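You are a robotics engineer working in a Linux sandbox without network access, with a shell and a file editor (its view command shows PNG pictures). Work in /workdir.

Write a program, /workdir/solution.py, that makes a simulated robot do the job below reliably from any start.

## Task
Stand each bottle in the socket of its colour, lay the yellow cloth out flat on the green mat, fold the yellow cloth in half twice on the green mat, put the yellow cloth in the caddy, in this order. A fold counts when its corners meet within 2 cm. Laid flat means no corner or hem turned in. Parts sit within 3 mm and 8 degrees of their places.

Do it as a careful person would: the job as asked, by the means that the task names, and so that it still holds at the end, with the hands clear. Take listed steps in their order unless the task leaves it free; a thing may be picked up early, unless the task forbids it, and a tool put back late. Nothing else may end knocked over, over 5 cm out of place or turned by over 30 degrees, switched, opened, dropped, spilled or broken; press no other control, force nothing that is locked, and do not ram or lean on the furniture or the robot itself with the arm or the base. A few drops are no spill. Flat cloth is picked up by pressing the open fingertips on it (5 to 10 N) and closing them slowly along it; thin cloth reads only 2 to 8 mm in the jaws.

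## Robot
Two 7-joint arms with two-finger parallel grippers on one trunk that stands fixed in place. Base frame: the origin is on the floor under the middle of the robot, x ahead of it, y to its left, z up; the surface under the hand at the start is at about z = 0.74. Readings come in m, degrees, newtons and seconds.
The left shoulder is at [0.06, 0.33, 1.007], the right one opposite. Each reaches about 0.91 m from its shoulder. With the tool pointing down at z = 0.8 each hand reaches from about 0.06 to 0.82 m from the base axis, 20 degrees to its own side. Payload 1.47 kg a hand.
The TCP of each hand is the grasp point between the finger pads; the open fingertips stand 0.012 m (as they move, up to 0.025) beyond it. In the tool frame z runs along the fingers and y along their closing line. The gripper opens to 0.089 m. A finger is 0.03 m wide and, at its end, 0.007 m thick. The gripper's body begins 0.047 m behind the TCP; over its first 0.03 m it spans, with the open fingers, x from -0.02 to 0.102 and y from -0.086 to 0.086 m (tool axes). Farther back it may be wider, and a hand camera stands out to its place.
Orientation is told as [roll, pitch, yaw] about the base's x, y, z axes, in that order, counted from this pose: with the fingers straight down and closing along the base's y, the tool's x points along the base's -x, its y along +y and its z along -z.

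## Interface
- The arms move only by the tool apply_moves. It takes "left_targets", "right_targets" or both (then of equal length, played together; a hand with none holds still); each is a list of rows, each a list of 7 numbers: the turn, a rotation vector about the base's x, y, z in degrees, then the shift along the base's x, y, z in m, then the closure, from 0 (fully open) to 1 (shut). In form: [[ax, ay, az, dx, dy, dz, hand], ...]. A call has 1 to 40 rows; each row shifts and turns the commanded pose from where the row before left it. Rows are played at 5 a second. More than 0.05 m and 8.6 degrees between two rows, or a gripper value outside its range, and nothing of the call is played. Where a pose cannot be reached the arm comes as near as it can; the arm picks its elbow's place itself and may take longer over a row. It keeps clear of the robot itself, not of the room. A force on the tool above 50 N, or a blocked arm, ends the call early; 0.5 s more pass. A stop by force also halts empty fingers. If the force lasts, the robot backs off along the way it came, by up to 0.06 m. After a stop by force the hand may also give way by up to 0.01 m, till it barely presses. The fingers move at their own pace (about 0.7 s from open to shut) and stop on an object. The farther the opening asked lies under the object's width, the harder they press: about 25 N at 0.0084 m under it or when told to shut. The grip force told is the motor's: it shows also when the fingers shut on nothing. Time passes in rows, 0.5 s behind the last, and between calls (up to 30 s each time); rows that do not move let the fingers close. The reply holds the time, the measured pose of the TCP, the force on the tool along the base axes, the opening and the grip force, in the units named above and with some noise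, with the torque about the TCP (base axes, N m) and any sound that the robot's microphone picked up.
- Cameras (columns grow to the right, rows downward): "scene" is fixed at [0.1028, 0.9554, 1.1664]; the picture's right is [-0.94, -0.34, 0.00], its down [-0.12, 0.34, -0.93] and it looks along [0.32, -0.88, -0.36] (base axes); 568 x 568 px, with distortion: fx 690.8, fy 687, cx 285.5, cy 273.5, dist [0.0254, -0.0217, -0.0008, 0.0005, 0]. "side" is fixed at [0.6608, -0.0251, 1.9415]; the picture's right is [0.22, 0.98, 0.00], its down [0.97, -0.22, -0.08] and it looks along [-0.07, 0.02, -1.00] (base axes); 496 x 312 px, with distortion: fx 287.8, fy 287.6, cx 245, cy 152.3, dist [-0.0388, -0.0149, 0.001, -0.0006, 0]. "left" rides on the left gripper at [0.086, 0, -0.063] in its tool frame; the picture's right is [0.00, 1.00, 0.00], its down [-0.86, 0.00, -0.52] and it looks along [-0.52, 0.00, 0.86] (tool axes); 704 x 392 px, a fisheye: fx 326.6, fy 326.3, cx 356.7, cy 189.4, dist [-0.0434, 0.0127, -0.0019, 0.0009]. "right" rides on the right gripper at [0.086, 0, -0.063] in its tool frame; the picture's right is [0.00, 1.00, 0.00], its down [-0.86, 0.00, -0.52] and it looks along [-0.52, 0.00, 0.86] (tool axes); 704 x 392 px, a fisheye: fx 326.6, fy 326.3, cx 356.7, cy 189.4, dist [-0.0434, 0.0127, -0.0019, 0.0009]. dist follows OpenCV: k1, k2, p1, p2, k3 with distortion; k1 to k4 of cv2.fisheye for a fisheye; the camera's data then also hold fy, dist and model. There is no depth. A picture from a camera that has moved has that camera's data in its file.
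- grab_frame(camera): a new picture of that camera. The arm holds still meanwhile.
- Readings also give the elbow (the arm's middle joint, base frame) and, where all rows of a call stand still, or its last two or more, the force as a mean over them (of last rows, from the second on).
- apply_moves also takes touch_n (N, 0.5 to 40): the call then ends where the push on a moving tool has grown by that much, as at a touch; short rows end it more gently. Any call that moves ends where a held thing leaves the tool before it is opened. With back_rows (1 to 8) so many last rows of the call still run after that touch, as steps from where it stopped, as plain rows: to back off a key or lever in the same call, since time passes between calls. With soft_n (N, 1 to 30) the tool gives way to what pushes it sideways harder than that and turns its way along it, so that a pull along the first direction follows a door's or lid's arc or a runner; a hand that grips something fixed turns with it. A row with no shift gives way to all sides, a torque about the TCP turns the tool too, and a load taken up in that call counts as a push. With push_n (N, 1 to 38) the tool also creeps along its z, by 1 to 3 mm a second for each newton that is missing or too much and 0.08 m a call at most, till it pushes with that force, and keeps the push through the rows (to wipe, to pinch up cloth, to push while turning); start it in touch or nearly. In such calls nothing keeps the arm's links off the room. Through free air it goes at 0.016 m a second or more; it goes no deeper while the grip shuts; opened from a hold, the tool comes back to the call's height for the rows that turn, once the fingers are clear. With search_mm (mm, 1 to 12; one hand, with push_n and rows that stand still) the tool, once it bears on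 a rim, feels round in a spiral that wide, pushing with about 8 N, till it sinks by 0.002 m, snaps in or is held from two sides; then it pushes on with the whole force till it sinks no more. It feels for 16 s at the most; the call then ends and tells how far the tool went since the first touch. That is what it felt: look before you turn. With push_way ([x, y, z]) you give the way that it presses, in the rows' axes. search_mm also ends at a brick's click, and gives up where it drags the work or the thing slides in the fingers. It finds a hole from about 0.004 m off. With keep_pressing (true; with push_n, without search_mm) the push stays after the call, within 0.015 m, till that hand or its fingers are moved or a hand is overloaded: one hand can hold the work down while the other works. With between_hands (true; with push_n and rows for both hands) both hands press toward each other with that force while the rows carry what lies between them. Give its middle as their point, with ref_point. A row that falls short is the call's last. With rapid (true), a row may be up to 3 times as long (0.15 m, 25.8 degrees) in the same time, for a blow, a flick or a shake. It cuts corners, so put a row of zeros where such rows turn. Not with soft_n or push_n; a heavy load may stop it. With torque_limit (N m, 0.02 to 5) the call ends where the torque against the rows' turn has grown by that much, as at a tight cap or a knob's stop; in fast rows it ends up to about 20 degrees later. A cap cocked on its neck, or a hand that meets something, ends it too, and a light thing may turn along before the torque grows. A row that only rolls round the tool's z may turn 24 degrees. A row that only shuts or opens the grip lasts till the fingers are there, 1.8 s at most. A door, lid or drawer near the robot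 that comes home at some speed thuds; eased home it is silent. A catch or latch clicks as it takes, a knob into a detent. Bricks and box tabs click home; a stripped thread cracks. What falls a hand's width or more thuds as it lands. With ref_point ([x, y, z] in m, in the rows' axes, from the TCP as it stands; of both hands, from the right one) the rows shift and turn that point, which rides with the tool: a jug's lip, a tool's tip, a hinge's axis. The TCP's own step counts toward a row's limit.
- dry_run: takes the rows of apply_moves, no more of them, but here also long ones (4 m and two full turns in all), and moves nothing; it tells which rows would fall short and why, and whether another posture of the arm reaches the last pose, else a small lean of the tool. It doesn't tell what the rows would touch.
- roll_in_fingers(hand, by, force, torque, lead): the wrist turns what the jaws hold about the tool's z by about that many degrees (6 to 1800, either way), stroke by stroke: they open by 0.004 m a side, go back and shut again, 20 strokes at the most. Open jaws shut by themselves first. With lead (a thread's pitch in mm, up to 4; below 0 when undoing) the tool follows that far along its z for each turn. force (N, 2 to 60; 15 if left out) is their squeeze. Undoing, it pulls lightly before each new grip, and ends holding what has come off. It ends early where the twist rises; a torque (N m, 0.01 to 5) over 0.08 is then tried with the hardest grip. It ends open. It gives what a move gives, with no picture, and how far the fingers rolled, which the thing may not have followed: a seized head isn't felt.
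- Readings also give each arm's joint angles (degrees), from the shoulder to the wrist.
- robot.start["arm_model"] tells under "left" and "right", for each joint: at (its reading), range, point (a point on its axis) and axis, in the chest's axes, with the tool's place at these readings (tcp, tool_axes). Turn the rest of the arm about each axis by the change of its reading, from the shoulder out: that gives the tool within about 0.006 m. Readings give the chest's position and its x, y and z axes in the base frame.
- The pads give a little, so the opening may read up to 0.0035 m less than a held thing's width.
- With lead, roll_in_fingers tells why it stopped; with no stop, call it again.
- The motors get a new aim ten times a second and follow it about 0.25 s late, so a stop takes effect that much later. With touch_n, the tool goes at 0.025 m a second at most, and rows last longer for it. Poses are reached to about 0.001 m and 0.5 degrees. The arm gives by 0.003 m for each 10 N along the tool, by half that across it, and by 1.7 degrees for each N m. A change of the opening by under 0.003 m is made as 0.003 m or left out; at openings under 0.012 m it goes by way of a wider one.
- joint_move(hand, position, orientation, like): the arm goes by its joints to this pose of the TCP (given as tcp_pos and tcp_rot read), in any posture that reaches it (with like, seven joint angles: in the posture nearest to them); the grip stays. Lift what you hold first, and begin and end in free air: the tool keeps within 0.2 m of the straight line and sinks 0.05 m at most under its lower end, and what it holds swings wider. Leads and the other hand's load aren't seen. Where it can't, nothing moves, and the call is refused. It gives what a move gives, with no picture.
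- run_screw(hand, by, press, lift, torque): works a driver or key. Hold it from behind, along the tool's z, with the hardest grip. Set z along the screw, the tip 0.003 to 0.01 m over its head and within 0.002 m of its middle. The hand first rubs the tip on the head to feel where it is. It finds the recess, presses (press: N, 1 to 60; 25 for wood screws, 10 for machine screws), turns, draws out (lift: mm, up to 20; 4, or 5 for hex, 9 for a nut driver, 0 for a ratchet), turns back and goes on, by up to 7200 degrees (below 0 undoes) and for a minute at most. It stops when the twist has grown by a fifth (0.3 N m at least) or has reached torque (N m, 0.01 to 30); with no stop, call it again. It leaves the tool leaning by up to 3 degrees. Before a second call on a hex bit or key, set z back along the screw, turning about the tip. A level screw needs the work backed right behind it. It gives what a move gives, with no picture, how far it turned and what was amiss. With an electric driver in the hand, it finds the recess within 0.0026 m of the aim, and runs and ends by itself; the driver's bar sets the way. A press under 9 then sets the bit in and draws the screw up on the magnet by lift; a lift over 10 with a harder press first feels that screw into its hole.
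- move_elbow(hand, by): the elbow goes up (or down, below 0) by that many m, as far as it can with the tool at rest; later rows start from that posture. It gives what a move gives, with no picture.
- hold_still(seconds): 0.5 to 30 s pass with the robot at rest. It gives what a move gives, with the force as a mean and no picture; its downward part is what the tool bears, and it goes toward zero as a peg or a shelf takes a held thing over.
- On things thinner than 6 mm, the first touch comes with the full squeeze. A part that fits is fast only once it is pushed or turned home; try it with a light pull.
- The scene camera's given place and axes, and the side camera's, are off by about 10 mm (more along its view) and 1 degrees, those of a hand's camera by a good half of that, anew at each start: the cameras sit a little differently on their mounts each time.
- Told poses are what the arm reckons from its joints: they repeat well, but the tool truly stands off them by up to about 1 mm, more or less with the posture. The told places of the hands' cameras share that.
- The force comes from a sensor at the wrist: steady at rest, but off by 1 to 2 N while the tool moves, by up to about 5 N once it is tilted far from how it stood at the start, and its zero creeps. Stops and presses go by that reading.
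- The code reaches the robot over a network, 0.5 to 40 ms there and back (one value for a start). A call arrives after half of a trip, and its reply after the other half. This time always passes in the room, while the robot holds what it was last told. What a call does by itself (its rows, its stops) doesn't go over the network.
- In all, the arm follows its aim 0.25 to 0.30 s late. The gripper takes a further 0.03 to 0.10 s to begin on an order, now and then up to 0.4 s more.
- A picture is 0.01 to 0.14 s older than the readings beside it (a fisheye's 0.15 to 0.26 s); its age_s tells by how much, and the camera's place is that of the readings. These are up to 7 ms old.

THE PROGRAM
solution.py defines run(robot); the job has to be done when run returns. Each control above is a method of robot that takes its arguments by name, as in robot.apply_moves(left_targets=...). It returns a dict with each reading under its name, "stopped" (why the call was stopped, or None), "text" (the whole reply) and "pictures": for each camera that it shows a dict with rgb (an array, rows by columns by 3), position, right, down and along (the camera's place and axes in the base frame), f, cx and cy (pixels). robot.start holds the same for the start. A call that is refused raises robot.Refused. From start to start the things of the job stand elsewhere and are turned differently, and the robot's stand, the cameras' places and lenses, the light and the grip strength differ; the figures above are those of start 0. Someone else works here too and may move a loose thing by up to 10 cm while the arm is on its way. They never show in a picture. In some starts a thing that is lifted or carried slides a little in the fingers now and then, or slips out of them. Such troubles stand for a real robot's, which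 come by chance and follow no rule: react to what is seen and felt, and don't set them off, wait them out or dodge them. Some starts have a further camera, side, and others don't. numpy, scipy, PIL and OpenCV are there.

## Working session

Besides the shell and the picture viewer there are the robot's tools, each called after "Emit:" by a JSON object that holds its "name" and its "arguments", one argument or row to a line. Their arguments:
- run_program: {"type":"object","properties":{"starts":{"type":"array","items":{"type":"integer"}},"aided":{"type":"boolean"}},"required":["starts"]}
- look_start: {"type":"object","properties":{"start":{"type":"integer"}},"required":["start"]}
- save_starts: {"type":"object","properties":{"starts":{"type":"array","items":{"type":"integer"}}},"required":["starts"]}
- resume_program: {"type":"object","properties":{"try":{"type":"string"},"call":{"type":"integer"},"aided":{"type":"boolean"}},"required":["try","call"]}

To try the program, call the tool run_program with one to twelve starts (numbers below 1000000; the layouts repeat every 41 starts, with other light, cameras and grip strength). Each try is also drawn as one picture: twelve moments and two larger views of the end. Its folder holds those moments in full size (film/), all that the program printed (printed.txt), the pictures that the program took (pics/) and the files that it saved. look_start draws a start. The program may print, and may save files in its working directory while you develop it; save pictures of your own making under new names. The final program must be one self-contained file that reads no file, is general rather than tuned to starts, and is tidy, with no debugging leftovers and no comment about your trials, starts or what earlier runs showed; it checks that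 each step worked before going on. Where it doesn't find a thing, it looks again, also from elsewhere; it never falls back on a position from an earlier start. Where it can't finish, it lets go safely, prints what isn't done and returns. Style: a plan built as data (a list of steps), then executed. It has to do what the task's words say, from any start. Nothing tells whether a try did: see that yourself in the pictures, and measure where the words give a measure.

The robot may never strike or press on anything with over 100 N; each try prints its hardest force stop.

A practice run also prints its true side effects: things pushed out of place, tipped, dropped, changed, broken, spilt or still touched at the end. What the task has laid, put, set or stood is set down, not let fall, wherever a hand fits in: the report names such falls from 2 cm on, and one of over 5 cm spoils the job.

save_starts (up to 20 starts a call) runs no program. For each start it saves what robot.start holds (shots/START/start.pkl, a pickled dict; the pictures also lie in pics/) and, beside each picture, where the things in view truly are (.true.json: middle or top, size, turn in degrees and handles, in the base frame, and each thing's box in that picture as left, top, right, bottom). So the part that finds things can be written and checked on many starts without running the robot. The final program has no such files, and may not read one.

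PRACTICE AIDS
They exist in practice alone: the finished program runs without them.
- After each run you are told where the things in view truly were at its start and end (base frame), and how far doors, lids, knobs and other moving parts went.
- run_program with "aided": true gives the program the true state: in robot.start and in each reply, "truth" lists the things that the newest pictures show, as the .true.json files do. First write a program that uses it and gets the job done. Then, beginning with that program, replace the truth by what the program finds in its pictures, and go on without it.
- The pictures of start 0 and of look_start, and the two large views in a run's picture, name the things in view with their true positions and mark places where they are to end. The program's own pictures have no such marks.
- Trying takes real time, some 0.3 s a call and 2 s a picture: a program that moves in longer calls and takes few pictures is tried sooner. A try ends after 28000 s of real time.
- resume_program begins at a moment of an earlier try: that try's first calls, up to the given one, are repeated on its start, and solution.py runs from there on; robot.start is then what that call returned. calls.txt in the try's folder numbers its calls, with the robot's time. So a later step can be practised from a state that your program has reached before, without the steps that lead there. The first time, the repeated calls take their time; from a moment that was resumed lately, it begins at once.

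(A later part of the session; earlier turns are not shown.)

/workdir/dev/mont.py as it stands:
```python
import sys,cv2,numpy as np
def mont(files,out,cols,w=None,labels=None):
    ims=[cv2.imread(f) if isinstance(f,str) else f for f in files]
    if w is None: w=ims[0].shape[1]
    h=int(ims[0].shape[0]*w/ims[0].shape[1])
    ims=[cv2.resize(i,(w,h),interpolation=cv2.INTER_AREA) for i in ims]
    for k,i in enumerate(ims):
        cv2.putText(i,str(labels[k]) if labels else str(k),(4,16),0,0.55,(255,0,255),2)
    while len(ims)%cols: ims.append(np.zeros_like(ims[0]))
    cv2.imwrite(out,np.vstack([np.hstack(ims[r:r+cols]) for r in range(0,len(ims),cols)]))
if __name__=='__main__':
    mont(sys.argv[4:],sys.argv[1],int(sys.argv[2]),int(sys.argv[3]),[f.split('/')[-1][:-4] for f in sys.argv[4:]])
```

```bash
cd /workdir; ls; ls dev dev/src; cat dev/mk.sh; cat dev/src/10_core.py
```

```text
dev
pics
runs
shots
solution.py
start0
dev:
a1.py
a2.py
a3.py
a4.py
a5.py
a6.py
a7.py
a8.py
a9.py
base.py
dbg.py
geo.py
kin.py
last.sh
m1.png
m2.png
mk.sh
mont.py
off.py
sc.py
sol.py
src
summ.py
t1.py
t10.py
t11.py
t12.py
t13.py
t14.py
t15.py
t16.py
t17.py
t18.py
t19.py
t2.py
t20.py
t21.py
t22.py
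t23.py
t24.py
t3.py
t4.py
t5.py
t6.py
t7.py
t8.py
t9.py
top.py
u1.py
u2.py

dev/src:
10_core.py
20_caddy.py
30_job.py
40_bottles.py
#!/bin/bash
# mk.sh [extra files]: build dev/sol.py from the parts; with extras also solution.py = parts + extras
cd /workdir; cat dev/src/*.py > dev/sol.py
if [ $# -gt 0 ]; then cat dev/sol.py dev/dbg.py "$@" > solution.py; fi
"""Stand the bottles in their sockets, spread the cloth, fold it twice and put it in the caddy."""
from dataclasses import dataclass, field, replace

import cv2
import numpy as np
from scipy import ndimage
from scipy.optimize import least_squares
from scipy.spatial.transform import Rotation

TABLE = 0.74
UP = np.array([0.0, 0.0, 1.0])
HANDS = ("left", "right")
SIDE = {"left": 1, "right": -1}
OTHER = {"left": "right", "right": "left"}
SHOULDER = {"left": np.array([0.06, 0.33, 1.007]), "right": np.array([0.06, -0.33, 1.007])}
ELBOW_ROOM = {"left": (0.17, 0.6), "right": (-0.44, -0.17)}     # the y's that each elbow keeps within
OPEN = 0.089
TIP = 0.025                                 # from the TCP to the tips of the shut fingers
FINGERS_DOWN = np.diag([-1.0, 1.0, -1.0])


class Trouble(Exception):
    """A step did not come out as it should."""


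# ---------------------------------------------------------------- geometry

def vec(*values):
    return np.array(values, float)


def norm(v):
    return np.linalg.norm(v, axis=-1)


def unit(v):
    v = np.asarray(v, float)
    return v / np.maximum(norm(v), 1e-12)[..., None]


def heading(degrees):
    a = np.radians(degrees)
    return np.stack([np.cos(a), np.sin(a)], axis=-1)


def bearing(v):
    return float(np.degrees(np.arctan2(v[1], v[0])))


def across(v):
    """The level vector a quarter turn to the left of v."""
    return np.stack([-v[..., 1], v[..., 0]], axis=-1)


def turned(points, degrees):
    c, s = heading(degrees)
    return np.asarray(points, float) @ np.array([[c, s], [-s, c]])


def at(xy, height=0.0):
    """Points that far above the table."""
    xy = np.asarray(xy, float)[..., :2]
    return np.concatenate([xy, np.zeros(xy.shape[:-1] + (1,)) + TABLE + height], axis=-1)


def wrap(degrees, middle=0.0):
    return (degrees - middle + 180.0) % 360.0 - 180.0 + middle


def to_segment(points, a, b):
    """Distances of points from the segment a-b."""
    t = np.clip((points - a) @ (b - a) / max((b - a) @ (b - a), 1e-12), 0, 1)
    return norm(points - a - t[..., None] * (b - a))


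@dataclass
class Pose:
    """Place of the shut fingertips, turn about the vertical, the level way in which the
    fingers lean (its length in degrees) and the opening (None: as it is)."""
    tip: np.ndarray
    yaw: float
    lean: np.ndarray = field(default_factory=lambda: np.zeros(2))
    gap: float = None

    @property
    def axes(self):
        tilt = Rotation.from_rotvec([self.lean[1], -self.lean[0], 0.0], degrees=True)
        return (tilt * Rotation.from_euler("z", self.yaw, degrees=True)).as_matrix() @ FINGERS_DOWN

    @property
    def tcp(self):
        return self.tip - TIP * self.axes[:, 2]

    def shifted(self, by, **changes):
        return replace(self, tip=self.tip + by, **changes)

    def toward(self, other, t):
        return Pose(self.tip + t * (other.tip - self.tip), self.yaw + t * (other.yaw - self.yaw),
                    self.lean + t * (other.lean - self.lean), self.gap + t * (other.gap - self.gap))


def slack(hand, pose):
    """How much of the arm's reach is left at this pose."""
    along = pose.axes[:, 2]
    flange = pose.tcp - 0.247 * along - SHOULDER[hand]
    way = unit(flange) - 0.2 * UP
    return 0.632 - norm(flange - 0.076 * unit(way - along * (way @ along)))


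def reachable(hand, pose):
    """The pose with as little outward lean added as the arm needs."""
    outward = unit(pose.tip[:2] - SHOULDER[hand][:2])
    for extra in range(60):
        leaning = replace(pose, lean=pose.lean + extra * outward)
        if slack(hand, leaning) > 0:
            break
    return leaning


def clearance(pose, points):
    """The least distance between the gripper at this pose and these points."""
    half = (pose.gap or 0.0) / 2
    q = (points - pose.tcp) @ pose.axes
    q[:, 1] = abs(q[:, 1])
    boxes = np.array([((-0.015, half, -0.030), (0.015, half + 0.011, TIP)),
                      ((-0.016, half, -0.047), (0.016, half + 0.030, -0.030)),
                      ((-0.020, 0.0, -0.130), (0.020, half + 0.048, -0.047)),
                      ((-0.038, 0.0, -0.300), (0.038, 0.055, -0.050)),
                      ((0.0, 0.0, -0.130), (0.105, 0.030, -0.047)),
                      ((-0.062, 0.0, -0.130), (0.0, 0.030, -0.083))])
    beyond = np.maximum(boxes[:, 0] - q[:, None], q[:, None] - boxes[:, 1])
    return float((norm(beyond.clip(0)) + beyond.max(axis=2).clip(None, 0)).min(initial=1.0))


def easy_yaw(hand, tip):
    """The yaw at which the last joint stands in the middle of its range."""
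    return bearing(tip[:2] - SHOULDER[hand][:2]) + 180.0 * SIDE[hand]


def yaw_fits(hand, pose, margin=15.0):
    return abs(pose.yaw - easy_yaw(hand, pose.tip)) < 180.0 - margin


# ---------------------------------------------------------------- cameras

class View:
    """A picture with its camera. mount corrects the told camera: a turn and a shift in its axes."""

    def __init__(self, picture, mount):
        self.rgb = np.ascontiguousarray(picture["rgb"])
        u, _, vt = np.linalg.svd(np.array([picture[k] for k in ("right", "down", "along")], float).T)
        self.told_axes, self.told_place = u @ vt, np.array(picture["position"], float)
        self.focus = vec(picture["f"], picture.get("fy", picture["f"]))
        self.centre = vec(picture["cx"], picture["cy"])
        self.dist = np.array(picture["dist"], float)
        self.mount = mount
        hsv = cv2.cvtColor(cv2.GaussianBlur(self.rgb, (0, 0), 0.7).astype(np.float32) / 255, cv2.COLOR_RGB2HSV)
        self.hue, self.sat, self.val = cv2.split(hsv)
        self.mat = (abs(self.hue - 118) < 52) & (self.sat > 0.08) & (self.sat < 0.36) & (self.val > 0.2)
        self.mat_level = float(np.median(self.val[self.mat])) if self.mat.sum() > 2000 else 0.5

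    @property
    def axes(self):
        return self.told_axes @ Rotation.from_rotvec(self.mount[:3]).as_matrix()

    @property
    def place(self):
        return self.told_place + self.told_axes @ self.mount[3:]

    def project(self, points):
        q = (np.asarray(points, float) - self.place) @ self.axes
        r = np.hypot(q[..., 0], q[..., 1]) + 1e-12
        t = np.minimum(np.arctan2(r, q[..., 2]), 1.6)
        stretch = t * (1 + t * t * np.polyval(self.dist[::-1], t * t)) / r
        return q[..., :2] * stretch[..., None] * self.focus + self.centre

    def rays(self, pixels):
        n = (np.asarray(pixels, float) - self.centre) / self.focus
        t = seen = np.maximum(norm(n), 1e-9)
        for _ in range(6):
            t = seen / (1 + t * t * np.polyval(self.dist[::-1], t * t))
        q = np.concatenate([n * (np.sin(t) / seen)[..., None], np.cos(t)[..., None]], axis=-1)
        return q @ self.axes.T

    def hit(self, pixels, height=0.0):
        rays = self.rays(pixels)
        return self.place + rays * ((TABLE + height - self.place[2]) / rays[..., 2])[..., None]

    def inside(self, pixels):
        rows, columns = self.hue.shape
        return ((pixels > 2) & (pixels < (columns - 3, rows - 3))).all(axis=-1) & (norm(pixels - self.centre) < 340)

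    def colour(self, hue):
        """How much each pixel is of that strong hue (None: white), from 0 to 1."""
        if hue is None:
            bright = np.clip((self.val * (1 - self.sat) / self.mat_level - 0.85) / 0.25, 0, 1)
            return bright * np.clip((0.36 - self.sat) / 0.08, 0, 1) * ~self.mat
        width = 7 if 15 < hue < 60 else 15
        near = np.clip((width + 4 - abs(wrap(self.hue - hue))) / 4, 0, 1)
        return near * np.clip((self.sat - (0.58 if 15 < hue < 60 else 0.38)) / 0.08, 0, 1) * (self.val > 0.1)


def sample(image, pixels):
    """The image at these pixels (any shape of at least two axes); 0 outside."""
    grid = pixels.reshape(-1, pixels.shape[-2], 2).astype(np.float32)
    out = cv2.remap(image.astype(np.float32), grid[..., 0], grid[..., 1], cv2.INTER_LINEAR)
    return out.reshape(pixels.shape[:-1] + image.shape[2:])


class Grid:
    """A level raster over the table: rows along x, columns along y."""

    def __init__(self, low, high, cell):
        self.low, self.cell = np.asarray(low, float), cell
        self.shape = tuple(int(n) for n in np.round((np.asarray(high) - self.low) / cell))
        self.xy = self.low + cell * np.moveaxis(np.indices(self.shape), 0, -1)

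    def index(self, xy):
        return (np.asarray(xy)[..., :2] - self.low) / self.cell

    def read(self, image, xy, outside=0.0):
        index = np.moveaxis(self.index(xy), -1, 0)
        values = ndimage.map_coordinates(image.astype(float), index.reshape(2, -1), order=1, cval=outside)
        return values.reshape(index.shape[1:])

    def ring_mean(self, image, inner, outer):
        n = int(outer / self.cell) + 1
        r = self.cell * np.hypot(*np.mgrid[-n:n + 1, -n:n + 1])
        kernel = ((r >= inner) & (r <= outer)).astype(np.float32)
        return cv2.filter2D(image.astype(np.float32), -1, kernel / kernel.sum())

    def peak(self, image):
        index = np.unravel_index(np.argmax(image), self.shape)
        return self.xy[index].copy(), float(image[index])


# ---------------------------------------------------------------- arms

class Chain:
    """An arm's joints, to foresee which postures a way of the hand leads through."""

    def __init__(self, model, chest):
        self.zero, self.range = np.array(model["at"]), np.array(model["range"])
        self.points, self.lines = np.array(model["point"]) + chest, unit(model["axis"])
        self.tcp, self.axes = np.array(model["tcp"]) + chest, np.array(model["tool_axes"]).T

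    def solve(self, angles):
        """The TCP, the tool's axes, the Jacobian, and the y's of the elbow and of its housing."""
        turn, shift, points, lines = np.eye(3), np.zeros(3), [], []
        for point, line, angle in zip(self.points, self.lines, np.radians(angles - self.zero)):
            points.append(turn @ point + shift)
            lines.append(turn @ line)
            turn = turn @ cv2.Rodrigues(line * angle)[0]
            shift = points[-1] - turn @ point
        tcp = turn @ self.tcp + shift
        jacobian = np.hstack([np.cross(lines, tcp - np.array(points)), lines]).T
        return tcp, turn @ self.axes, jacobian, points[3][1] - vec(0, 0.095 * lines[3][1])

    def track(self, angles, tcp, axes):
        for _ in range(2):
            here, turn, jacobian, _ = self.solve(angles)
            miss = np.append(tcp - here, cv2.Rodrigues(axes @ turn.T)[0])
            angles = angles + np.degrees(jacobian.T @ np.linalg.solve(jacobian @ jacobian.T + 1e-5 * np.eye(6), miss))
        return angles

    def swivels(self, angles, count=12):
        """Other postures for the same pose of the tool, the nearest first."""
        tcp, axes, jacobian, _ = self.solve(angles)
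        ends = [(angles, sign * np.linalg.svd(jacobian)[2][-1]) for sign in (1, -1)]
        for _ in range(count):
            for k, (angles, way) in enumerate(ends):
                free = np.linalg.svd(self.solve(angles)[2])[2][-1]
                way = free * np.sign(free @ way)
                ends[k] = (self.track(angles + 12 * way, tcp, axes), way)
                yield ends[k][0]

    def strain(self, angles, frames, elbow_room):
        """Above 0 where these frames of the tool lead to a joint's end or swing the elbow out too far."""
        worst = -1.0
        for frame in frames:
            angles = self.track(angles, *frame)
            beyond = np.maximum(angles - self.range[:, 1], self.range[:, 0] - angles).max()
            elbow, housing = self.solve(angles)[3]
            inward = elbow - elbow_room[1] if elbow_room[1] < 0 else elbow_room[0] - elbow
            outward = elbow_room[0] - housing if elbow_room[1] < 0 else elbow - elbow_room[1]
            worst = max(worst, outward, 0.3 * inward, 0.002 * (beyond + 6))
        return worst


def between(start, goal, count):
    goal = replace(goal, gap=start.gap) if goal.gap is None else goal
    return [start.toward(goal, k / count) for k in range(1, count + 1)]


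def rows_needed(start, goal, step, turn):
    swing = np.hypot(goal.yaw - start.yaw, norm(goal.lean - start.lean))
    return max(1, int(np.ceil(max(norm(goal.tip - start.tip) / step, swing / turn))))


class Arms:
    """Moves the hands through poses and takes their pictures."""

    def __init__(self, robot):
        self.robot, self.reply = robot, robot.start
        self.asked_gap = {h: 0.0 if self.reply[h + "_finger_force"] > 2 else min(self.gap(h), OPEN) for h in HANDS}
        self.mount = {h: np.zeros(6) for h in HANDS}
        self.chain = {h: Chain(robot.start["arm_model"][h], robot.start["chest position"]) for h in HANDS}

    def angles(self, hand):
        return np.array(self.reply[hand + "_joint angles"])

    def gap(self, hand):
        return self.reply[hand + "_finger_gap"]

    def pose(self, hand):
        turn = Rotation.from_euler("xyz", self.reply[hand + "_tcp_rot"], degrees=True)
        along = turn.apply(-UP)
        lean = unit(along[:2]) * np.degrees(np.arccos(np.clip(-along[2], -1, 1)))
        tip = np.array(self.reply[hand + "_tcp_pos"]) + TIP * along
        level = Rotation.from_rotvec([-lean[1], lean[0], 0.0], degrees=True) * turn
        yaw = wrap(bearing(level.apply([1.0, 0.0, 0.0])), easy_yaw(hand, tip) + SIDE[hand] * self.angles(hand)[6])
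        return Pose(tip, yaw, lean, self.asked_gap[hand])

    @property
    def touched(self):
        return "as was asked" in self.reply["text"]

    @property
    def lost(self):
        return "left the tool" in self.reply["text"]

    def play(self, rows, **options):
        """Plays rows (turn, shift, opening) for each hand, until they end or are stopped."""
        count = len(next(iter(rows.values())))
        for first in range(0, count, 40):
            part = {h: r[first:first + 40] for h, r in rows.items()}
            targets = {h + "_targets": [[*map(float, row[:6]), float(np.clip(1 - row[6] / OPEN, 0, 1))] for row in r]
                       for h, r in part.items()}
            self.reply = self.robot.apply_moves(**targets, **options)
            self.asked_gap.update({h: r[-1][6] for h, r in part.items()})
            if self.reply["stopped"]:
                if not (self.touched or self.lost):
                    raise Trouble(self.reply["stopped"])
                return

    def go(self, ways, step=0.04, turn=7.5, rest=0, **options):
        """Takes each hand through its poses, all hands in step, and rests for so many rows."""
        ways = {h: w if isinstance(w, list) else [w] for h, w in ways.items()}
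        paths = {h: [self.pose(h)] for h in ways}
        for goals in zip(*ways.values()):
            count = max(rows_needed(paths[h][-1], goal, step, turn) for h, goal in zip(ways, goals))
            for h, goal in zip(ways, goals):
                paths[h] += between(paths[h][-1], goal, count)
        rows = {h: [[*Rotation.from_matrix(b.axes @ a.axes.T).as_rotvec(degrees=True), *(b.tcp - a.tcp), b.gap]
                    for a, b in zip(path, path[1:])] for h, path in paths.items()}
        self.play({h: r + [[0] * 6 + [r[-1][6]]] * rest for h, r in rows.items()}, **options)

    def tuck(self, hand, way):
        """In free air: swings the elbow to where it stays tucked in all along that way."""
        chain, path = self.chain[hand], [self.pose(hand)]
        for goal in way:
            path += between(path[-1], goal, rows_needed(path[-1], goal, 0.06, 15))
        frames = [(pose.tcp, pose.axes) for pose in path]
        now = chain.strain(self.angles(hand), frames, ELBOW_ROOM[hand])
        if now <= 0:
            return
        best = (now - 0.005, None)
        for angles in chain.swivels(self.angles(hand)):
            best = min(best, (chain.strain(angles, frames, ELBOW_ROOM[hand]), angles), key=lambda b: b[0])
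            if best[0] < -0.015:
                break
        if best[1] is not None:
            self.reply = self.robot.joint_move(hand=hand, position=self.reply[hand + "_tcp_pos"],
                                               orientation=self.reply[hand + "_tcp_rot"], like=best[1].tolist())

    def travel(self, ways, **options):
        """go, for hands that start in free air."""
        for hand, way in ways.items():
            self.tuck(hand, way if isinstance(way, list) else [way])
        self.go(ways, **options)

    def set_gap(self, hands, gap, rest=0):
        self.play({h: [[0] * 6 + [gap]] * (1 + rest) for h in hands})

    def look(self, hand):
        return View(self.robot.grab_frame(camera=hand)["pictures"][hand], self.mount[hand])

    def viewpoint(self, hand, xy, height, yaw, lean=22.0):
        """A pose, the fingers open and that high, from which the hand's camera looks at xy."""
        pose = Pose(at(xy, height), yaw, -lean * heading(yaw), OPEN)
        for _ in range(3):
            leaning = reachable(hand, pose)
            camera = leaning.tcp + leaning.axes @ vec(0.086, 0, -0.063)
            along = leaning.axes @ vec(-0.45, 0, 0.89)
            miss = np.asarray(xy) - (camera + along * (TABLE - camera[2]) / along[2])[:2]
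            pose = pose.shifted(np.append(0.7 * miss, 0))
        return reachable(hand, pose)
```

```bash
cd /workdir; cat dev/src/20_caddy.py
```

```text
# ---------------------------------------------------------------- seeing the caddy and the bottles

FLOOR = 0.004                               # the caddy's floor, above the table
RIM = 0.031                                 # the top of the sockets and of the tray's wall
TRAY = vec(0.105, 0.116)                    # half the tray's inside; the caddy's axes start at its middle
CADDY_BOX = (vec(-0.109, -0.192), vec(0.181, 0.120))


@dataclass(frozen=True)
class Bottle:
    name: str
    hue: float
    radius: float
    height: float                           # of its cap's top
    nozzle: float
    socket: tuple                           # in the caddy's axes

    @property
    def shoulder(self):
        return self.height - 0.0225

    @property
    def top(self):
        return self.height + self.nozzle

    @property
    def profile(self):
        """Circles (height, radius) that make up its shape."""
        return np.array([*((z, self.radius) for z in np.linspace(0.001, self.shoulder, 16)),
                         (self.shoulder + 0.0055, 0.87 * self.radius),
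                         *((self.height - z, 0.011) for z in (0.0115, 0.008, 0.004, 0.0))])


BOTTLES = (
    Bottle("red", 4, 0.021, 0.097, 0.017, (-0.0497, -0.154)),
    Bottle("purple", 276, 0.018, 0.101, 0.0, (0.0503, -0.154)),
    Bottle("white", None, 0.0155, 0.093, 0.017, (0.1453, -0.1534)),
    Bottle("blue", 219, 0.0225, 0.118, 0.0, (0.145, 0.0846)),
    Bottle("orange", 24, 0.020, 0.108, 0.0, (0.1452, -0.0694)),
    Bottle("green", 132, 0.0155, 0.093, 0.017, (0.1452, 0.0086)),
)
SOCKET_PLAY, SOCKET_WALL = 0.0017, 0.0033


def in_caddy(caddy, local):
    """Base-frame places of points given in the axes of the caddy (x, y, yaw)."""
    return caddy[:2] + turned(local, caddy[2])


def circles(base, axis, profile, count=40):
    """Points on circles round an axis, and their outward directions."""
    first = unit(np.cross(axis, vec(0.3, 1, 0.01)))
    around = heading(np.arange(count) * 360.0 / count) @ np.array([first, np.cross(axis, first)])
    points = base + profile[:, :1, None] * axis + profile[:, 1:, None] * around
    return points.reshape(-1, 3), np.tile(around, (len(profile), 1))


def depth_in_discs(view, points, base, axis, profile):
    """How far inside each circle the line of sight to each point passes."""
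    rays = points - view.place
    reach = ((base - view.place) @ axis + profile[:, 0]) / (rays @ axis)[:, None]
    crossings = view.place + reach[..., None] * rays[:, None]
    return profile[:, 1] - norm(crossings - base - profile[:, :1] * axis)


def outline(view, base, profile, axis=UP):
    """Points on the outline of a turned shape as the view sees it, and their outward directions."""
    points, outward = circles(base, axis, profile)
    free = depth_in_discs(view, points, base, axis, profile).max(axis=1) < 0.0001
    return points[free], outward[free]


def socket_outline(view, base, bottle):
    """The outline of a socket and of the floor seen through it."""
    inner = bottle.radius + SOCKET_PLAY
    points, outward = outline(view, base, np.array([(z, inner + SOCKET_WALL) for z in np.linspace(0, RIM - FLOOR, 6)]))
    bore = np.array([(0, inner), (RIM - FLOOR, inner)])
    edge, away = circles(base, UP, bore)
    open_ = depth_in_discs(view, edge, base, UP, bore).min(axis=1) > -0.0001
    return np.vstack([points, edge[open_]]), np.vstack([outward, -away[open_]])


def measure_edges(view, hue, points, outward, reach):
    """Finds where the colour ends near each point. Gives which were found, their pixels and normals."""
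    pixels = view.project(points)
    tangent = np.cross(outward, UP)
    normals = unit(across(view.project(points + 0.001 * tangent) - pixels))
    normals *= np.sign(((view.project(points + 0.001 * outward) - pixels) * normals).sum(axis=1))[:, None]
    steps = np.arange(-reach - 2, reach + 2.1, 0.5)
    line = pixels[:, None] + steps[:, None] * normals[:, None]
    rgb = sample(view.rgb, line)
    if hue is None:
        strength = rgb.min(axis=2)
    else:
        tint = cv2.cvtColor(np.float32([[[hue, 1, 1]]]), cv2.COLOR_HSV2RGB)[0, 0]
        strength = rgb @ unit(tint - tint.mean())
    drop = strength[:, :-4] - strength[:, 4:]
    own = sample(view.colour(hue), line)
    best = np.argmax(drop * np.exp(-0.5 * (steps[2:-2] / reach) ** 2), axis=1).clip(2, drop.shape[1] - 3)
    rows = np.arange(len(best))
    before, middle, after = (drop[rows, best + k] for k in (-1, 0, 1))
    bend = np.maximum(2 * middle - before - after, 1e-6)
    offset = steps[best + 2] + 0.5 * np.clip(0.5 * (after - before) / bend, -1, 1)
    found = (middle > 10) & (own[rows, best - 1] > 0.4) & (own[rows, best + 6] < 0.5) & view.inside(pixels)
    return found, pixels + offset[:, None] * normals, normals


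def spot_caddy(views):
    """The rough pose of the caddy, by its six rings, and how well they match."""
    grid = Grid((0.15, -0.5), (1.0, 0.6), 0.003)
    pixels = [v.project(at(grid.xy, RIM)) for v in views]
    maps = []
    for bottle in BOTTLES:
        r = bottle.radius + SOCKET_PLAY
        scores = []
        for view, px in zip(views, pixels):
            own = sample(view.colour(bottle.hue), px)
            scores.append(grid.ring_mean(own, r - 0.002, r + 0.004) - 0.5 * grid.ring_mean(own, 0, 0.5 * r)
                          - grid.ring_mean(own, r + 0.012, r + 0.020))
        maps.append(ndimage.gaussian_filter(ndimage.maximum_filter(np.max(scores, axis=0).clip(0), 5), 1.5))
    best = (0.0, None)
    for yaw in range(0, 360, 3):
        total = sum(np.roll(m, np.round(-turned(b.socket, yaw) / grid.cell).astype(int), (0, 1))
                    for m, b in zip(maps, BOTTLES))
        xy, score = grid.peak(total)
        if score > best[0]:
            best = (score, vec(*xy, yaw))
    return best[1], best[0]


def fit_caddy(views, caddy, mounts=(), reaches=(9, 4, 2.5)):
    """Refines the caddy's pose, and these camera mounts with it. Gives the pose and the count of edges that agree."""
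    def unpack(x):
        for k, mount in enumerate(mounts):
            mount[:] = x[4 + 6 * k:10 + 6 * k]
        return x[:3]

    def misfit(x):
        pose = unpack(x)
        parts = [((view.project(at(in_caddy(pose, local[:, :2]), local[:, 2:])) - pixels) * normals).sum(axis=1) + x[3]
                 for view, local, pixels, normals in edges]
        return np.concatenate([*parts, (x - start)[:4] / vec(0.02, 0.02, 5, 1), x[4:] / spread])

    spread = np.tile([0.009] * 3 + [0.005] * 3, len(mounts))
    x = start = np.concatenate([caddy, [0.0], *mounts])
    for reach in reaches:
        edges = []
        for view in views:
            rows = []
            for bottle in BOTTLES:
                points, outward = socket_outline(view, at(in_caddy(x[:3], bottle.socket), FLOOR), bottle)
                found, pixels, normals = measure_edges(view, bottle.hue, points, outward, reach)
                local = np.column_stack([turned(points[:, :2] - x[:2], -x[2]), points[:, 2] - TABLE])
                rows.append(np.hstack([local, pixels, normals])[found])
            edges.append((view, *np.split(np.vstack(rows), [3, 5], axis=1)))
        fit = least_squares(misfit, x, loss="cauchy", f_scale=reach / 4, x_scale="jac")
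        x = fit.x
        unpack(x)
    return x[:3], int((abs(fit.fun[:-len(x)]) < 1).sum())


def fit_place(views, hue, shape, xy, reaches=(9, 4, 2.5)):
    """Refines the place of a thing whose outline shape(view, xy) gives. Also gives the share that agrees."""
    def misfit(x):
        parts = [((view.project(points + vec(*x[:2], 0)) - pixels) * normals).sum(axis=1) + x[2]
                 for view, points, pixels, normals in edges]
        return np.concatenate([*parts, x / vec(0.01, 0.01, 0.1)])

    for reach in reaches:
        edges, expected = [], 0
        for view in views:
            points, outward = shape(view, xy)
            found, pixels, normals = measure_edges(view, hue, points, outward, reach)
            edges.append((view, points[found], pixels[found], normals[found]))
            expected += view.inside(pixels).sum()
        fit = least_squares(misfit, np.zeros(3), loss="cauchy", f_scale=reach / 4, x_scale="jac")
        xy = xy + fit.x[:2]
    return xy, (abs(fit.fun[:-3]) < 1.5).sum() / max(expected, 12)


def fit_bottle(views, bottle, xy):
    """The place of a standing bottle, by the part of it above the label."""
    def shape(view, xy):
        points, outward = outline(view, at(xy, FLOOR), bottle.profile)
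        upper = points[:, 2] > TABLE + FLOOR + bottle.shoulder - (0.035 if bottle.hue is None else 0.008)
        return points[upper], outward[upper]

    return fit_place(views, bottle.hue, shape, xy)


def miss_at_socket(view, bottle, foot, socket):
    """From the foot of the held bottle to the middle of its socket, or None if either doesn't show."""
    def foot_shape(view, xy):
        points, outward = circles(vec(*xy, foot[2]), UP, bottle.profile[:1], 90)
        near = outward[:, :2] @ unit(view.place[:2] - xy) > 0.55
        return points[near], outward[near]

    def socket_shape(view, xy):
        points, outward = socket_outline(view, at(xy, FLOOR), bottle)
        free = depth_in_discs(view, points, vec(*held, foot[2]), UP, bottle.profile).max(axis=1) < -0.002
        return points[free], outward[free]

    held, held_share = fit_place([view], bottle.hue, foot_shape, foot[:2], (12, 5, 2.5))
    ring, ring_share = fit_place([view], bottle.hue, socket_shape, socket, (7, 4, 2.5))
    return ring - held if min(held_share, ring_share) > 0.4 else None


def find_bottles(views, near, within):
    """The places of the standing bottles that these views show within that distance of a point."""
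    grid = Grid(np.asarray(near) - within, np.asarray(near) + within, 0.003)
    taken = [np.zeros(v.hue.shape, np.uint8) for v in views]
    places = {}
    for bottle in sorted(BOTTLES, key=lambda b: b.hue is None):
        score, r = 0, bottle.radius
        for view, mask in zip(views, taken):
            own = view.colour(bottle.hue) * (mask == 0 if bottle.hue is None else 1)
            shoulder = sample(own, view.project(at(grid.xy, FLOOR + bottle.shoulder + 0.004)))
            cap = sample(own, view.project(at(grid.xy, FLOOR + bottle.height)))
            score = score + (grid.ring_mean(shoulder, 0, 0.85 * r) * grid.ring_mean(cap, 0, 0.009)
                             - grid.ring_mean(shoulder, r + 0.004, r + 0.011)).clip(0)
        tries = []
        for _ in range(3):
            xy, value = grid.peak(score)
            if value > 0.15:
                tries.append(fit_bottle(views, bottle, xy))
            score = score * (norm(grid.xy - xy) > 0.015)
        xy, share = max(tries, key=lambda t: t[1], default=(None, 0))
        if share > 0.35:
            places[bottle] = xy
            for view, mask in zip(views, taken):
                shape = view.project(circles(at(xy, FLOOR), UP, bottle.profile + (0, 0.002))[0])
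                cv2.fillConvexPoly(mask, cv2.convexHull(np.int32(shape)), 1)
    return {b: places[b] for b in BOTTLES if b in places}
```

```bash
cd /workdir; cat dev/src/30_job.py dev/src/40_bottles.py dev/dbg.py dev/u2.py dev/off.py
```

```text
# ---------------------------------------------------------------- the job

OWN_SIDE = {"left": (0.0, 0.6), "right": (-0.3, 0.15)}     # the y's at which a hand clears the resting one


class Job:
    """What is known of the table, and the hands that work on it."""

    def __init__(self, robot):
        self.arms = Arms(robot)
        self.caddy = None
        self.bottles = {}
        self.views = []

    def rest_pose(self, hand):
        tip = vec(0.36, 0.46, 0.98) if hand == "left" else vec(0.46, -0.29, 0.98)
        return Pose(tip, 180.0 * SIDE[hand], vec(0, 0), OPEN)

    def rise(self, hand, height=0.2):
        pose = self.arms.pose(hand)
        if pose.tip[2] < TABLE + height - 0.005:
            self.arms.travel({hand: reachable(hand, replace(pose, tip=at(pose.tip, height)))})

    def rest(self, hand):
        if norm(self.arms.pose(hand).tip - self.rest_pose(hand).tip) > 0.02:
            self.rise(hand)
            self.arms.travel({hand: self.rest_pose(hand)})

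    def look_from(self, hand, xy, height=0.22, yaw=180.0):
        pose = self.arms.viewpoint(hand, xy, height, yaw * SIDE[hand])
        pose.tip[1] = np.clip(pose.tip[1], *OWN_SIDE[hand])
        self.arms.travel({hand: reachable(hand, pose)}, rest=2)
        return self.arms.look(hand)


def survey(job):
    """Finds the caddy and sets the hands' cameras right by its rings."""
    arms = job.arms
    for hand in HANDS:
        job.rise(hand)
    arms.travel({h: arms.viewpoint(h, (0.52, 0.05 + 0.2 * SIDE[h]), 0.28, 180.0 * SIDE[h]) for h in HANDS}, rest=2)
    views = [arms.look(h) for h in HANDS]
    caddy, score = spot_caddy(views)
    print("caddy", caddy, score)
    middle = in_caddy(caddy, (0.04, -0.04))
    for hand, other in zip(HANDS[::-1], HANDS):
        job.rest(other)
        for yaw, shift in ((250, (0.0, 0.06)), (160, (0.0, 0.0)), (70, (0.0, 0.0))):
            views.append(job.look_from(hand, middle + vec(*shift) * SIDE[hand], 0.2, yaw))
    job.caddy, count = fit_caddy(views, caddy, list(arms.mount.values()))
    print("caddy", job.caddy, count, arms.mount)
    job.bottles = find_bottles(views[2:], job.caddy[:2], 0.3)
    print({b.name: p.round(4) for b, p in job.bottles.items()})


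# ---------------------------------------------------------------- the bottles

HOVER = 0.145                               # fingertips that high clear every bottle
LOW_CARRY, HIGH_CARRY = 0.040, 0.135


def bottle_points(places, without=None):
    """Points all over these bottles."""
    shapes = [circles(at(xy, FLOOR), UP, np.vstack([b.profile[1::2], (b.top, 0.002)]), 12)[0]
              for b, xy in places.items() if b != without]
    return np.vstack([np.zeros((0, 3)), *shapes])


def hold_on(bottle, xy, yaw, lean):
    """The pose of the open hand round a standing bottle, leaning about its closing line."""
    pose = Pose(vec(0, 0, 0), yaw, lean * heading(yaw), 2 * bottle.radius + 0.016)
    return replace(pose, tip=at(xy, max(FLOOR + bottle.top - 0.040, 0.072)) + TIP * pose.axes[:, 2])


def plan_carry(job, bottle, lift):
    """The hand, its pose at the bottle and its pose at the socket that leave the most room, or None."""
    source, target = job.bottles[bottle], in_caddy(job.caddy, bottle.socket)
    others = bottle_points(job.bottles, bottle)
    if lift < HIGH_CARRY and any(to_segment(xy, source, target) < b.radius + bottle.radius + 0.008
                                 for b, xy in job.bottles.items() if b != bottle):
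        return None
    options = []
    for hand in HANDS:
        astray = max(abs(y - np.clip(y, *OWN_SIDE[hand])) for y in (source[1], target[1]))
        for lean in (0, -12, 12, -24, 24):
            ends = []
            for xy in (source, target):
                poses = [hold_on(bottle, xy, yaw * SIDE[hand], lean) for yaw in range(0, 360, 15)]
                poses = [p for p in poses if yaw_fits(hand, p, 50) and slack(hand, p.shifted(lift * UP)) > 0.004]
                ends.append([(min(clearance(p, others), 0.012), p) for p in poses])
            options += [(min(a, b) + 0.1 * (a + b) - 2e-5 * abs(p.yaw - q.yaw) - 2e-4 * abs(lean) - 0.2 * astray
                         - 1e-5 * abs(p.yaw - easy_yaw(hand, p.tip)), hand, p, q)
                        for a, p in ends[0] for b, q in ends[1] if min(a, b) > 0.002]
    for _, hand, grasp, seat in sorted(options, key=lambda o: -o[0])[:40]:
        if all(clearance(p.shifted(lift * UP, gap=2 * bottle.radius), others) > 0.004 for p in between(grasp, seat, 10)):
            return hand, grasp, seat, lift
    return None


def above(hand, pose, height=HOVER):
    return reachable(hand, replace(pose, tip=at(pose.tip, height)))


def seated(job, bottle):
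    return bottle in job.bottles and norm(job.bottles[bottle] - in_caddy(job.caddy, bottle.socket)) < 0.005


def stand_bottle(job, bottle, hand, grasp, seat, lift):
    arms = job.arms
    job.rest(OTHER[hand])
    job.rise(hand, HOVER)
    arms.travel({hand: above(hand, grasp)}, rest=2)
    view = arms.look(hand)
    xy, share = fit_bottle([view], bottle, job.bottles[bottle])
    print("hover", bottle.name, hand, xy, xy - job.bottles[bottle], share)
    if share < 0.35 or norm(xy - job.bottles[bottle]) > 0.006:
        raise Trouble(f"the {bottle.name} bottle is not where it was")
    grasp = grasp.shifted(np.append(xy - job.bottles[bottle], 0))
    arms.tuck(hand, [grasp, grasp.shifted(lift * UP), seat.shifted(lift * UP), seat, above(hand, seat)])
    arms.go({hand: [above(hand, grasp, HOVER - 0.015), grasp.shifted(0.04 * UP), grasp]}, step=0.01, touch_n=5)
    if arms.touched:
        raise Trouble(f"the hand met something at the {bottle.name} bottle")
    arms.set_gap([hand], 0.0)
    if abs(arms.gap(hand) - 2 * bottle.radius + 0.001) > 0.004:
        raise Trouble(f"the fingers missed the {bottle.name} bottle")
    arms.look(hand)
    arms.go({hand: [p.shifted(lift * UP, gap=0.0) for p in (grasp, seat)]}, step=0.02, rest=2)
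    arms.look(hand)
    arms.go({hand: seat.shifted(-0.004 * UP, gap=0.0)}, step=0.004, touch_n=4)
    print("depth", arms.pose(hand).tip - seat.tip)
    arms.set_gap([hand], seat.gap)
    arms.go({hand: [seat.shifted(0.04 * UP), above(hand, seat)]}, step=0.03, rest=2)
    job.bottles[bottle], share = fit_bottle([arms.look(hand)], bottle, in_caddy(job.caddy, bottle.socket))
    print("placed", job.bottles[bottle] - in_caddy(job.caddy, bottle.socket), share)


def stand_bottles(job):
    for _ in range(6):
        waiting = [b for b in job.bottles if not seated(job, b)]
        plans = ((b, plan_carry(job, b, lift)) for lift in (LOW_CARRY, HIGH_CARRY) for b in waiting)
        bottle, plan = next(((b, p) for b, p in plans if p), (None, None))
        if plan is None:
            break
        print("plan", bottle.name, plan)
        stand_bottle(job, bottle, *plan)


# ---- development logging (not part of the final program)
import time as _time, pickle as _pickle
_play, _look = Arms.play, Arms.look
_T0 = _time.time()
def _log_play(self, rows, **options):
    t = _time.time()
    try:
        _play(self, rows, **options)
    finally:
        L = self.reply
        x = [l[:100] for l in L['text'].split('\n') if not any(l.startswith(k) for k in ('time_s', 'left_', 'right_', 'chest', 'stops so', 'hardest press', 'left joints allow', 'right joints allow')) and 'as was asked' not in l]
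        if VERBOSE or x:
            print('   . n%d t%.1f r%.0f' % (len(next(iter(rows.values()))), L['time_s'], _time.time() - t),
                  *['%s%s y%.0f l%s F%s g%.1f b%.2f' % (h[0], self.pose(h).tip.round(4).tolist(), self.pose(h).yaw, self.pose(h).lean.round().tolist(), L[h + '_force'], L[h + '_finger_gap'] * 1000, self.chain[h].solve(self.angles(h))[3][1]) for h in rows],
                  'TOUCH' if self.touched else '', *x)
def _log_look(self, hand):
    r = self.robot.grab_frame(camera=hand)
    self.truth = r.get('truth')
    self.count = getattr(self, 'count', 0) + 1
    v = View(r['pictures'][hand], self.mount[hand]); v.truth = self.truth; v.number = self.count
    if SAVE:
        _pickle.dump(dict(picture=r['pictures'][hand], hand=hand, mount=self.mount[hand].copy(), truth=self.truth, t=self.reply['time_s'],
                          state={k: x for k, x in self.reply.items() if k not in ('pictures', 'truth')}), open('v%03d.pkl' % self.count, 'wb'))
    return v
_tuck = Arms.tuck
def _log_tuck(self, hand, way):
    q = self.angles(hand); t = _time.time(); t0 = self.reply['time_s']
    _tuck(self, hand, way)
    if VERBOSE and self.reply['time_s'] != t0:
        print('   . tuck', hand, q.round().tolist(), self.angles(hand).round().tolist(), 'bulge %.3f' % self.chain[hand].solve(self.angles(hand))[3][1], 't%.1f r%.0f' % (self.reply['time_s'], _time.time() - t), self.reply['stopped'] or '')
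Arms.tuck = _log_tuck
Arms.play, Arms.look = _log_play, _log_look
VERBOSE, SAVE = True, True
def true_thing(truth, name):
    if isinstance(truth, dict): truth = truth.get('things', truth)
    return next((t for t in truth or [] if t['name'] == name), None)
def spy(arms, cam='scene'):
    r = arms.robot.grab_frame(camera=cam)
    c = true_thing(r.get('truth'), 'yellow cloth')
    if c: print('   CLOTH', c['own_corners'], c['lies_open'], c['top_z'])
    return c

import sys as _sys
class _Quiet:
    """sends everything to log.txt; only lines that start with # are printed"""
    def __init__(self): self.f = open('log.txt', 'w'); self.out = _sys.stdout; self.line = ''
    def write(self, s):
        self.f.write(s); self.f.flush(); self.line += s
        while '\n' in self.line:
            l, self.line = self.line.split('\n', 1)
            if l.startswith('#'): self.out.write(l + '\n'); self.out.flush()
    def flush(self): pass
_sys.stdout = _Quiet()
np.set_printoptions(suppress=True, precision=4, linewidth=200)
def run(robot):
    job=Job(robot); survey(job); stand_bottles(job); print('# real',_time.time()-_T0)
import sys,json,glob,pickle,time; sys.path.insert(0,'/workdir/dev')
from sol import *
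from mont import mont
NAMES={'bike wash bottle':'blue','wet lube bottle':'green','chain cleaner bottle':'orange','dry lube bottle':'white','frame polish bottle':'purple','tyre sealant bottle':'red'}
def loadv(png,mount=None):
    p=json.load(open(png[:-4]+'.json')); p['rgb']=cv2.imread(png)[...,::-1].copy(); return View(p,np.zeros(6) if mount is None else mount)
def draw(view,pts,im=None,col=(0,255,255),s=2):
    if im is None: im=cv2.resize(view.rgb[...,::-1],None,fx=s,fy=s,interpolation=cv2.INTER_CUBIC)
    for p in view.project(pts): cv2.circle(im,tuple(int(round(v)) for v in (p+0.5)*s-0.5),1,col,-1)
    return im
np.set_printoptions(suppress=True,precision=4,linewidth=200)
def loadrun(r,fresh=False):
    M={h:np.zeros(6) for h in HANDS}; vs=[]
    for f in sorted(glob.glob('/workdir/runs/%s/v*.pkl'%r)):
        d=pickle.load(open(f,'rb')); v=View(d['picture'],M[d['hand']] if fresh else d['mount']); v.truth=d['truth']; v.hand=d['hand']; v.state=d['state']; v.t=d['t']; v.name=f[-7:-4]; vs.append(v)
    return vs,M
def tt(truth,name):
    if isinstance(truth,dict): truth=truth.get('things',truth)
    return next((t for t in truth or [] if t['name']==name),None)
```

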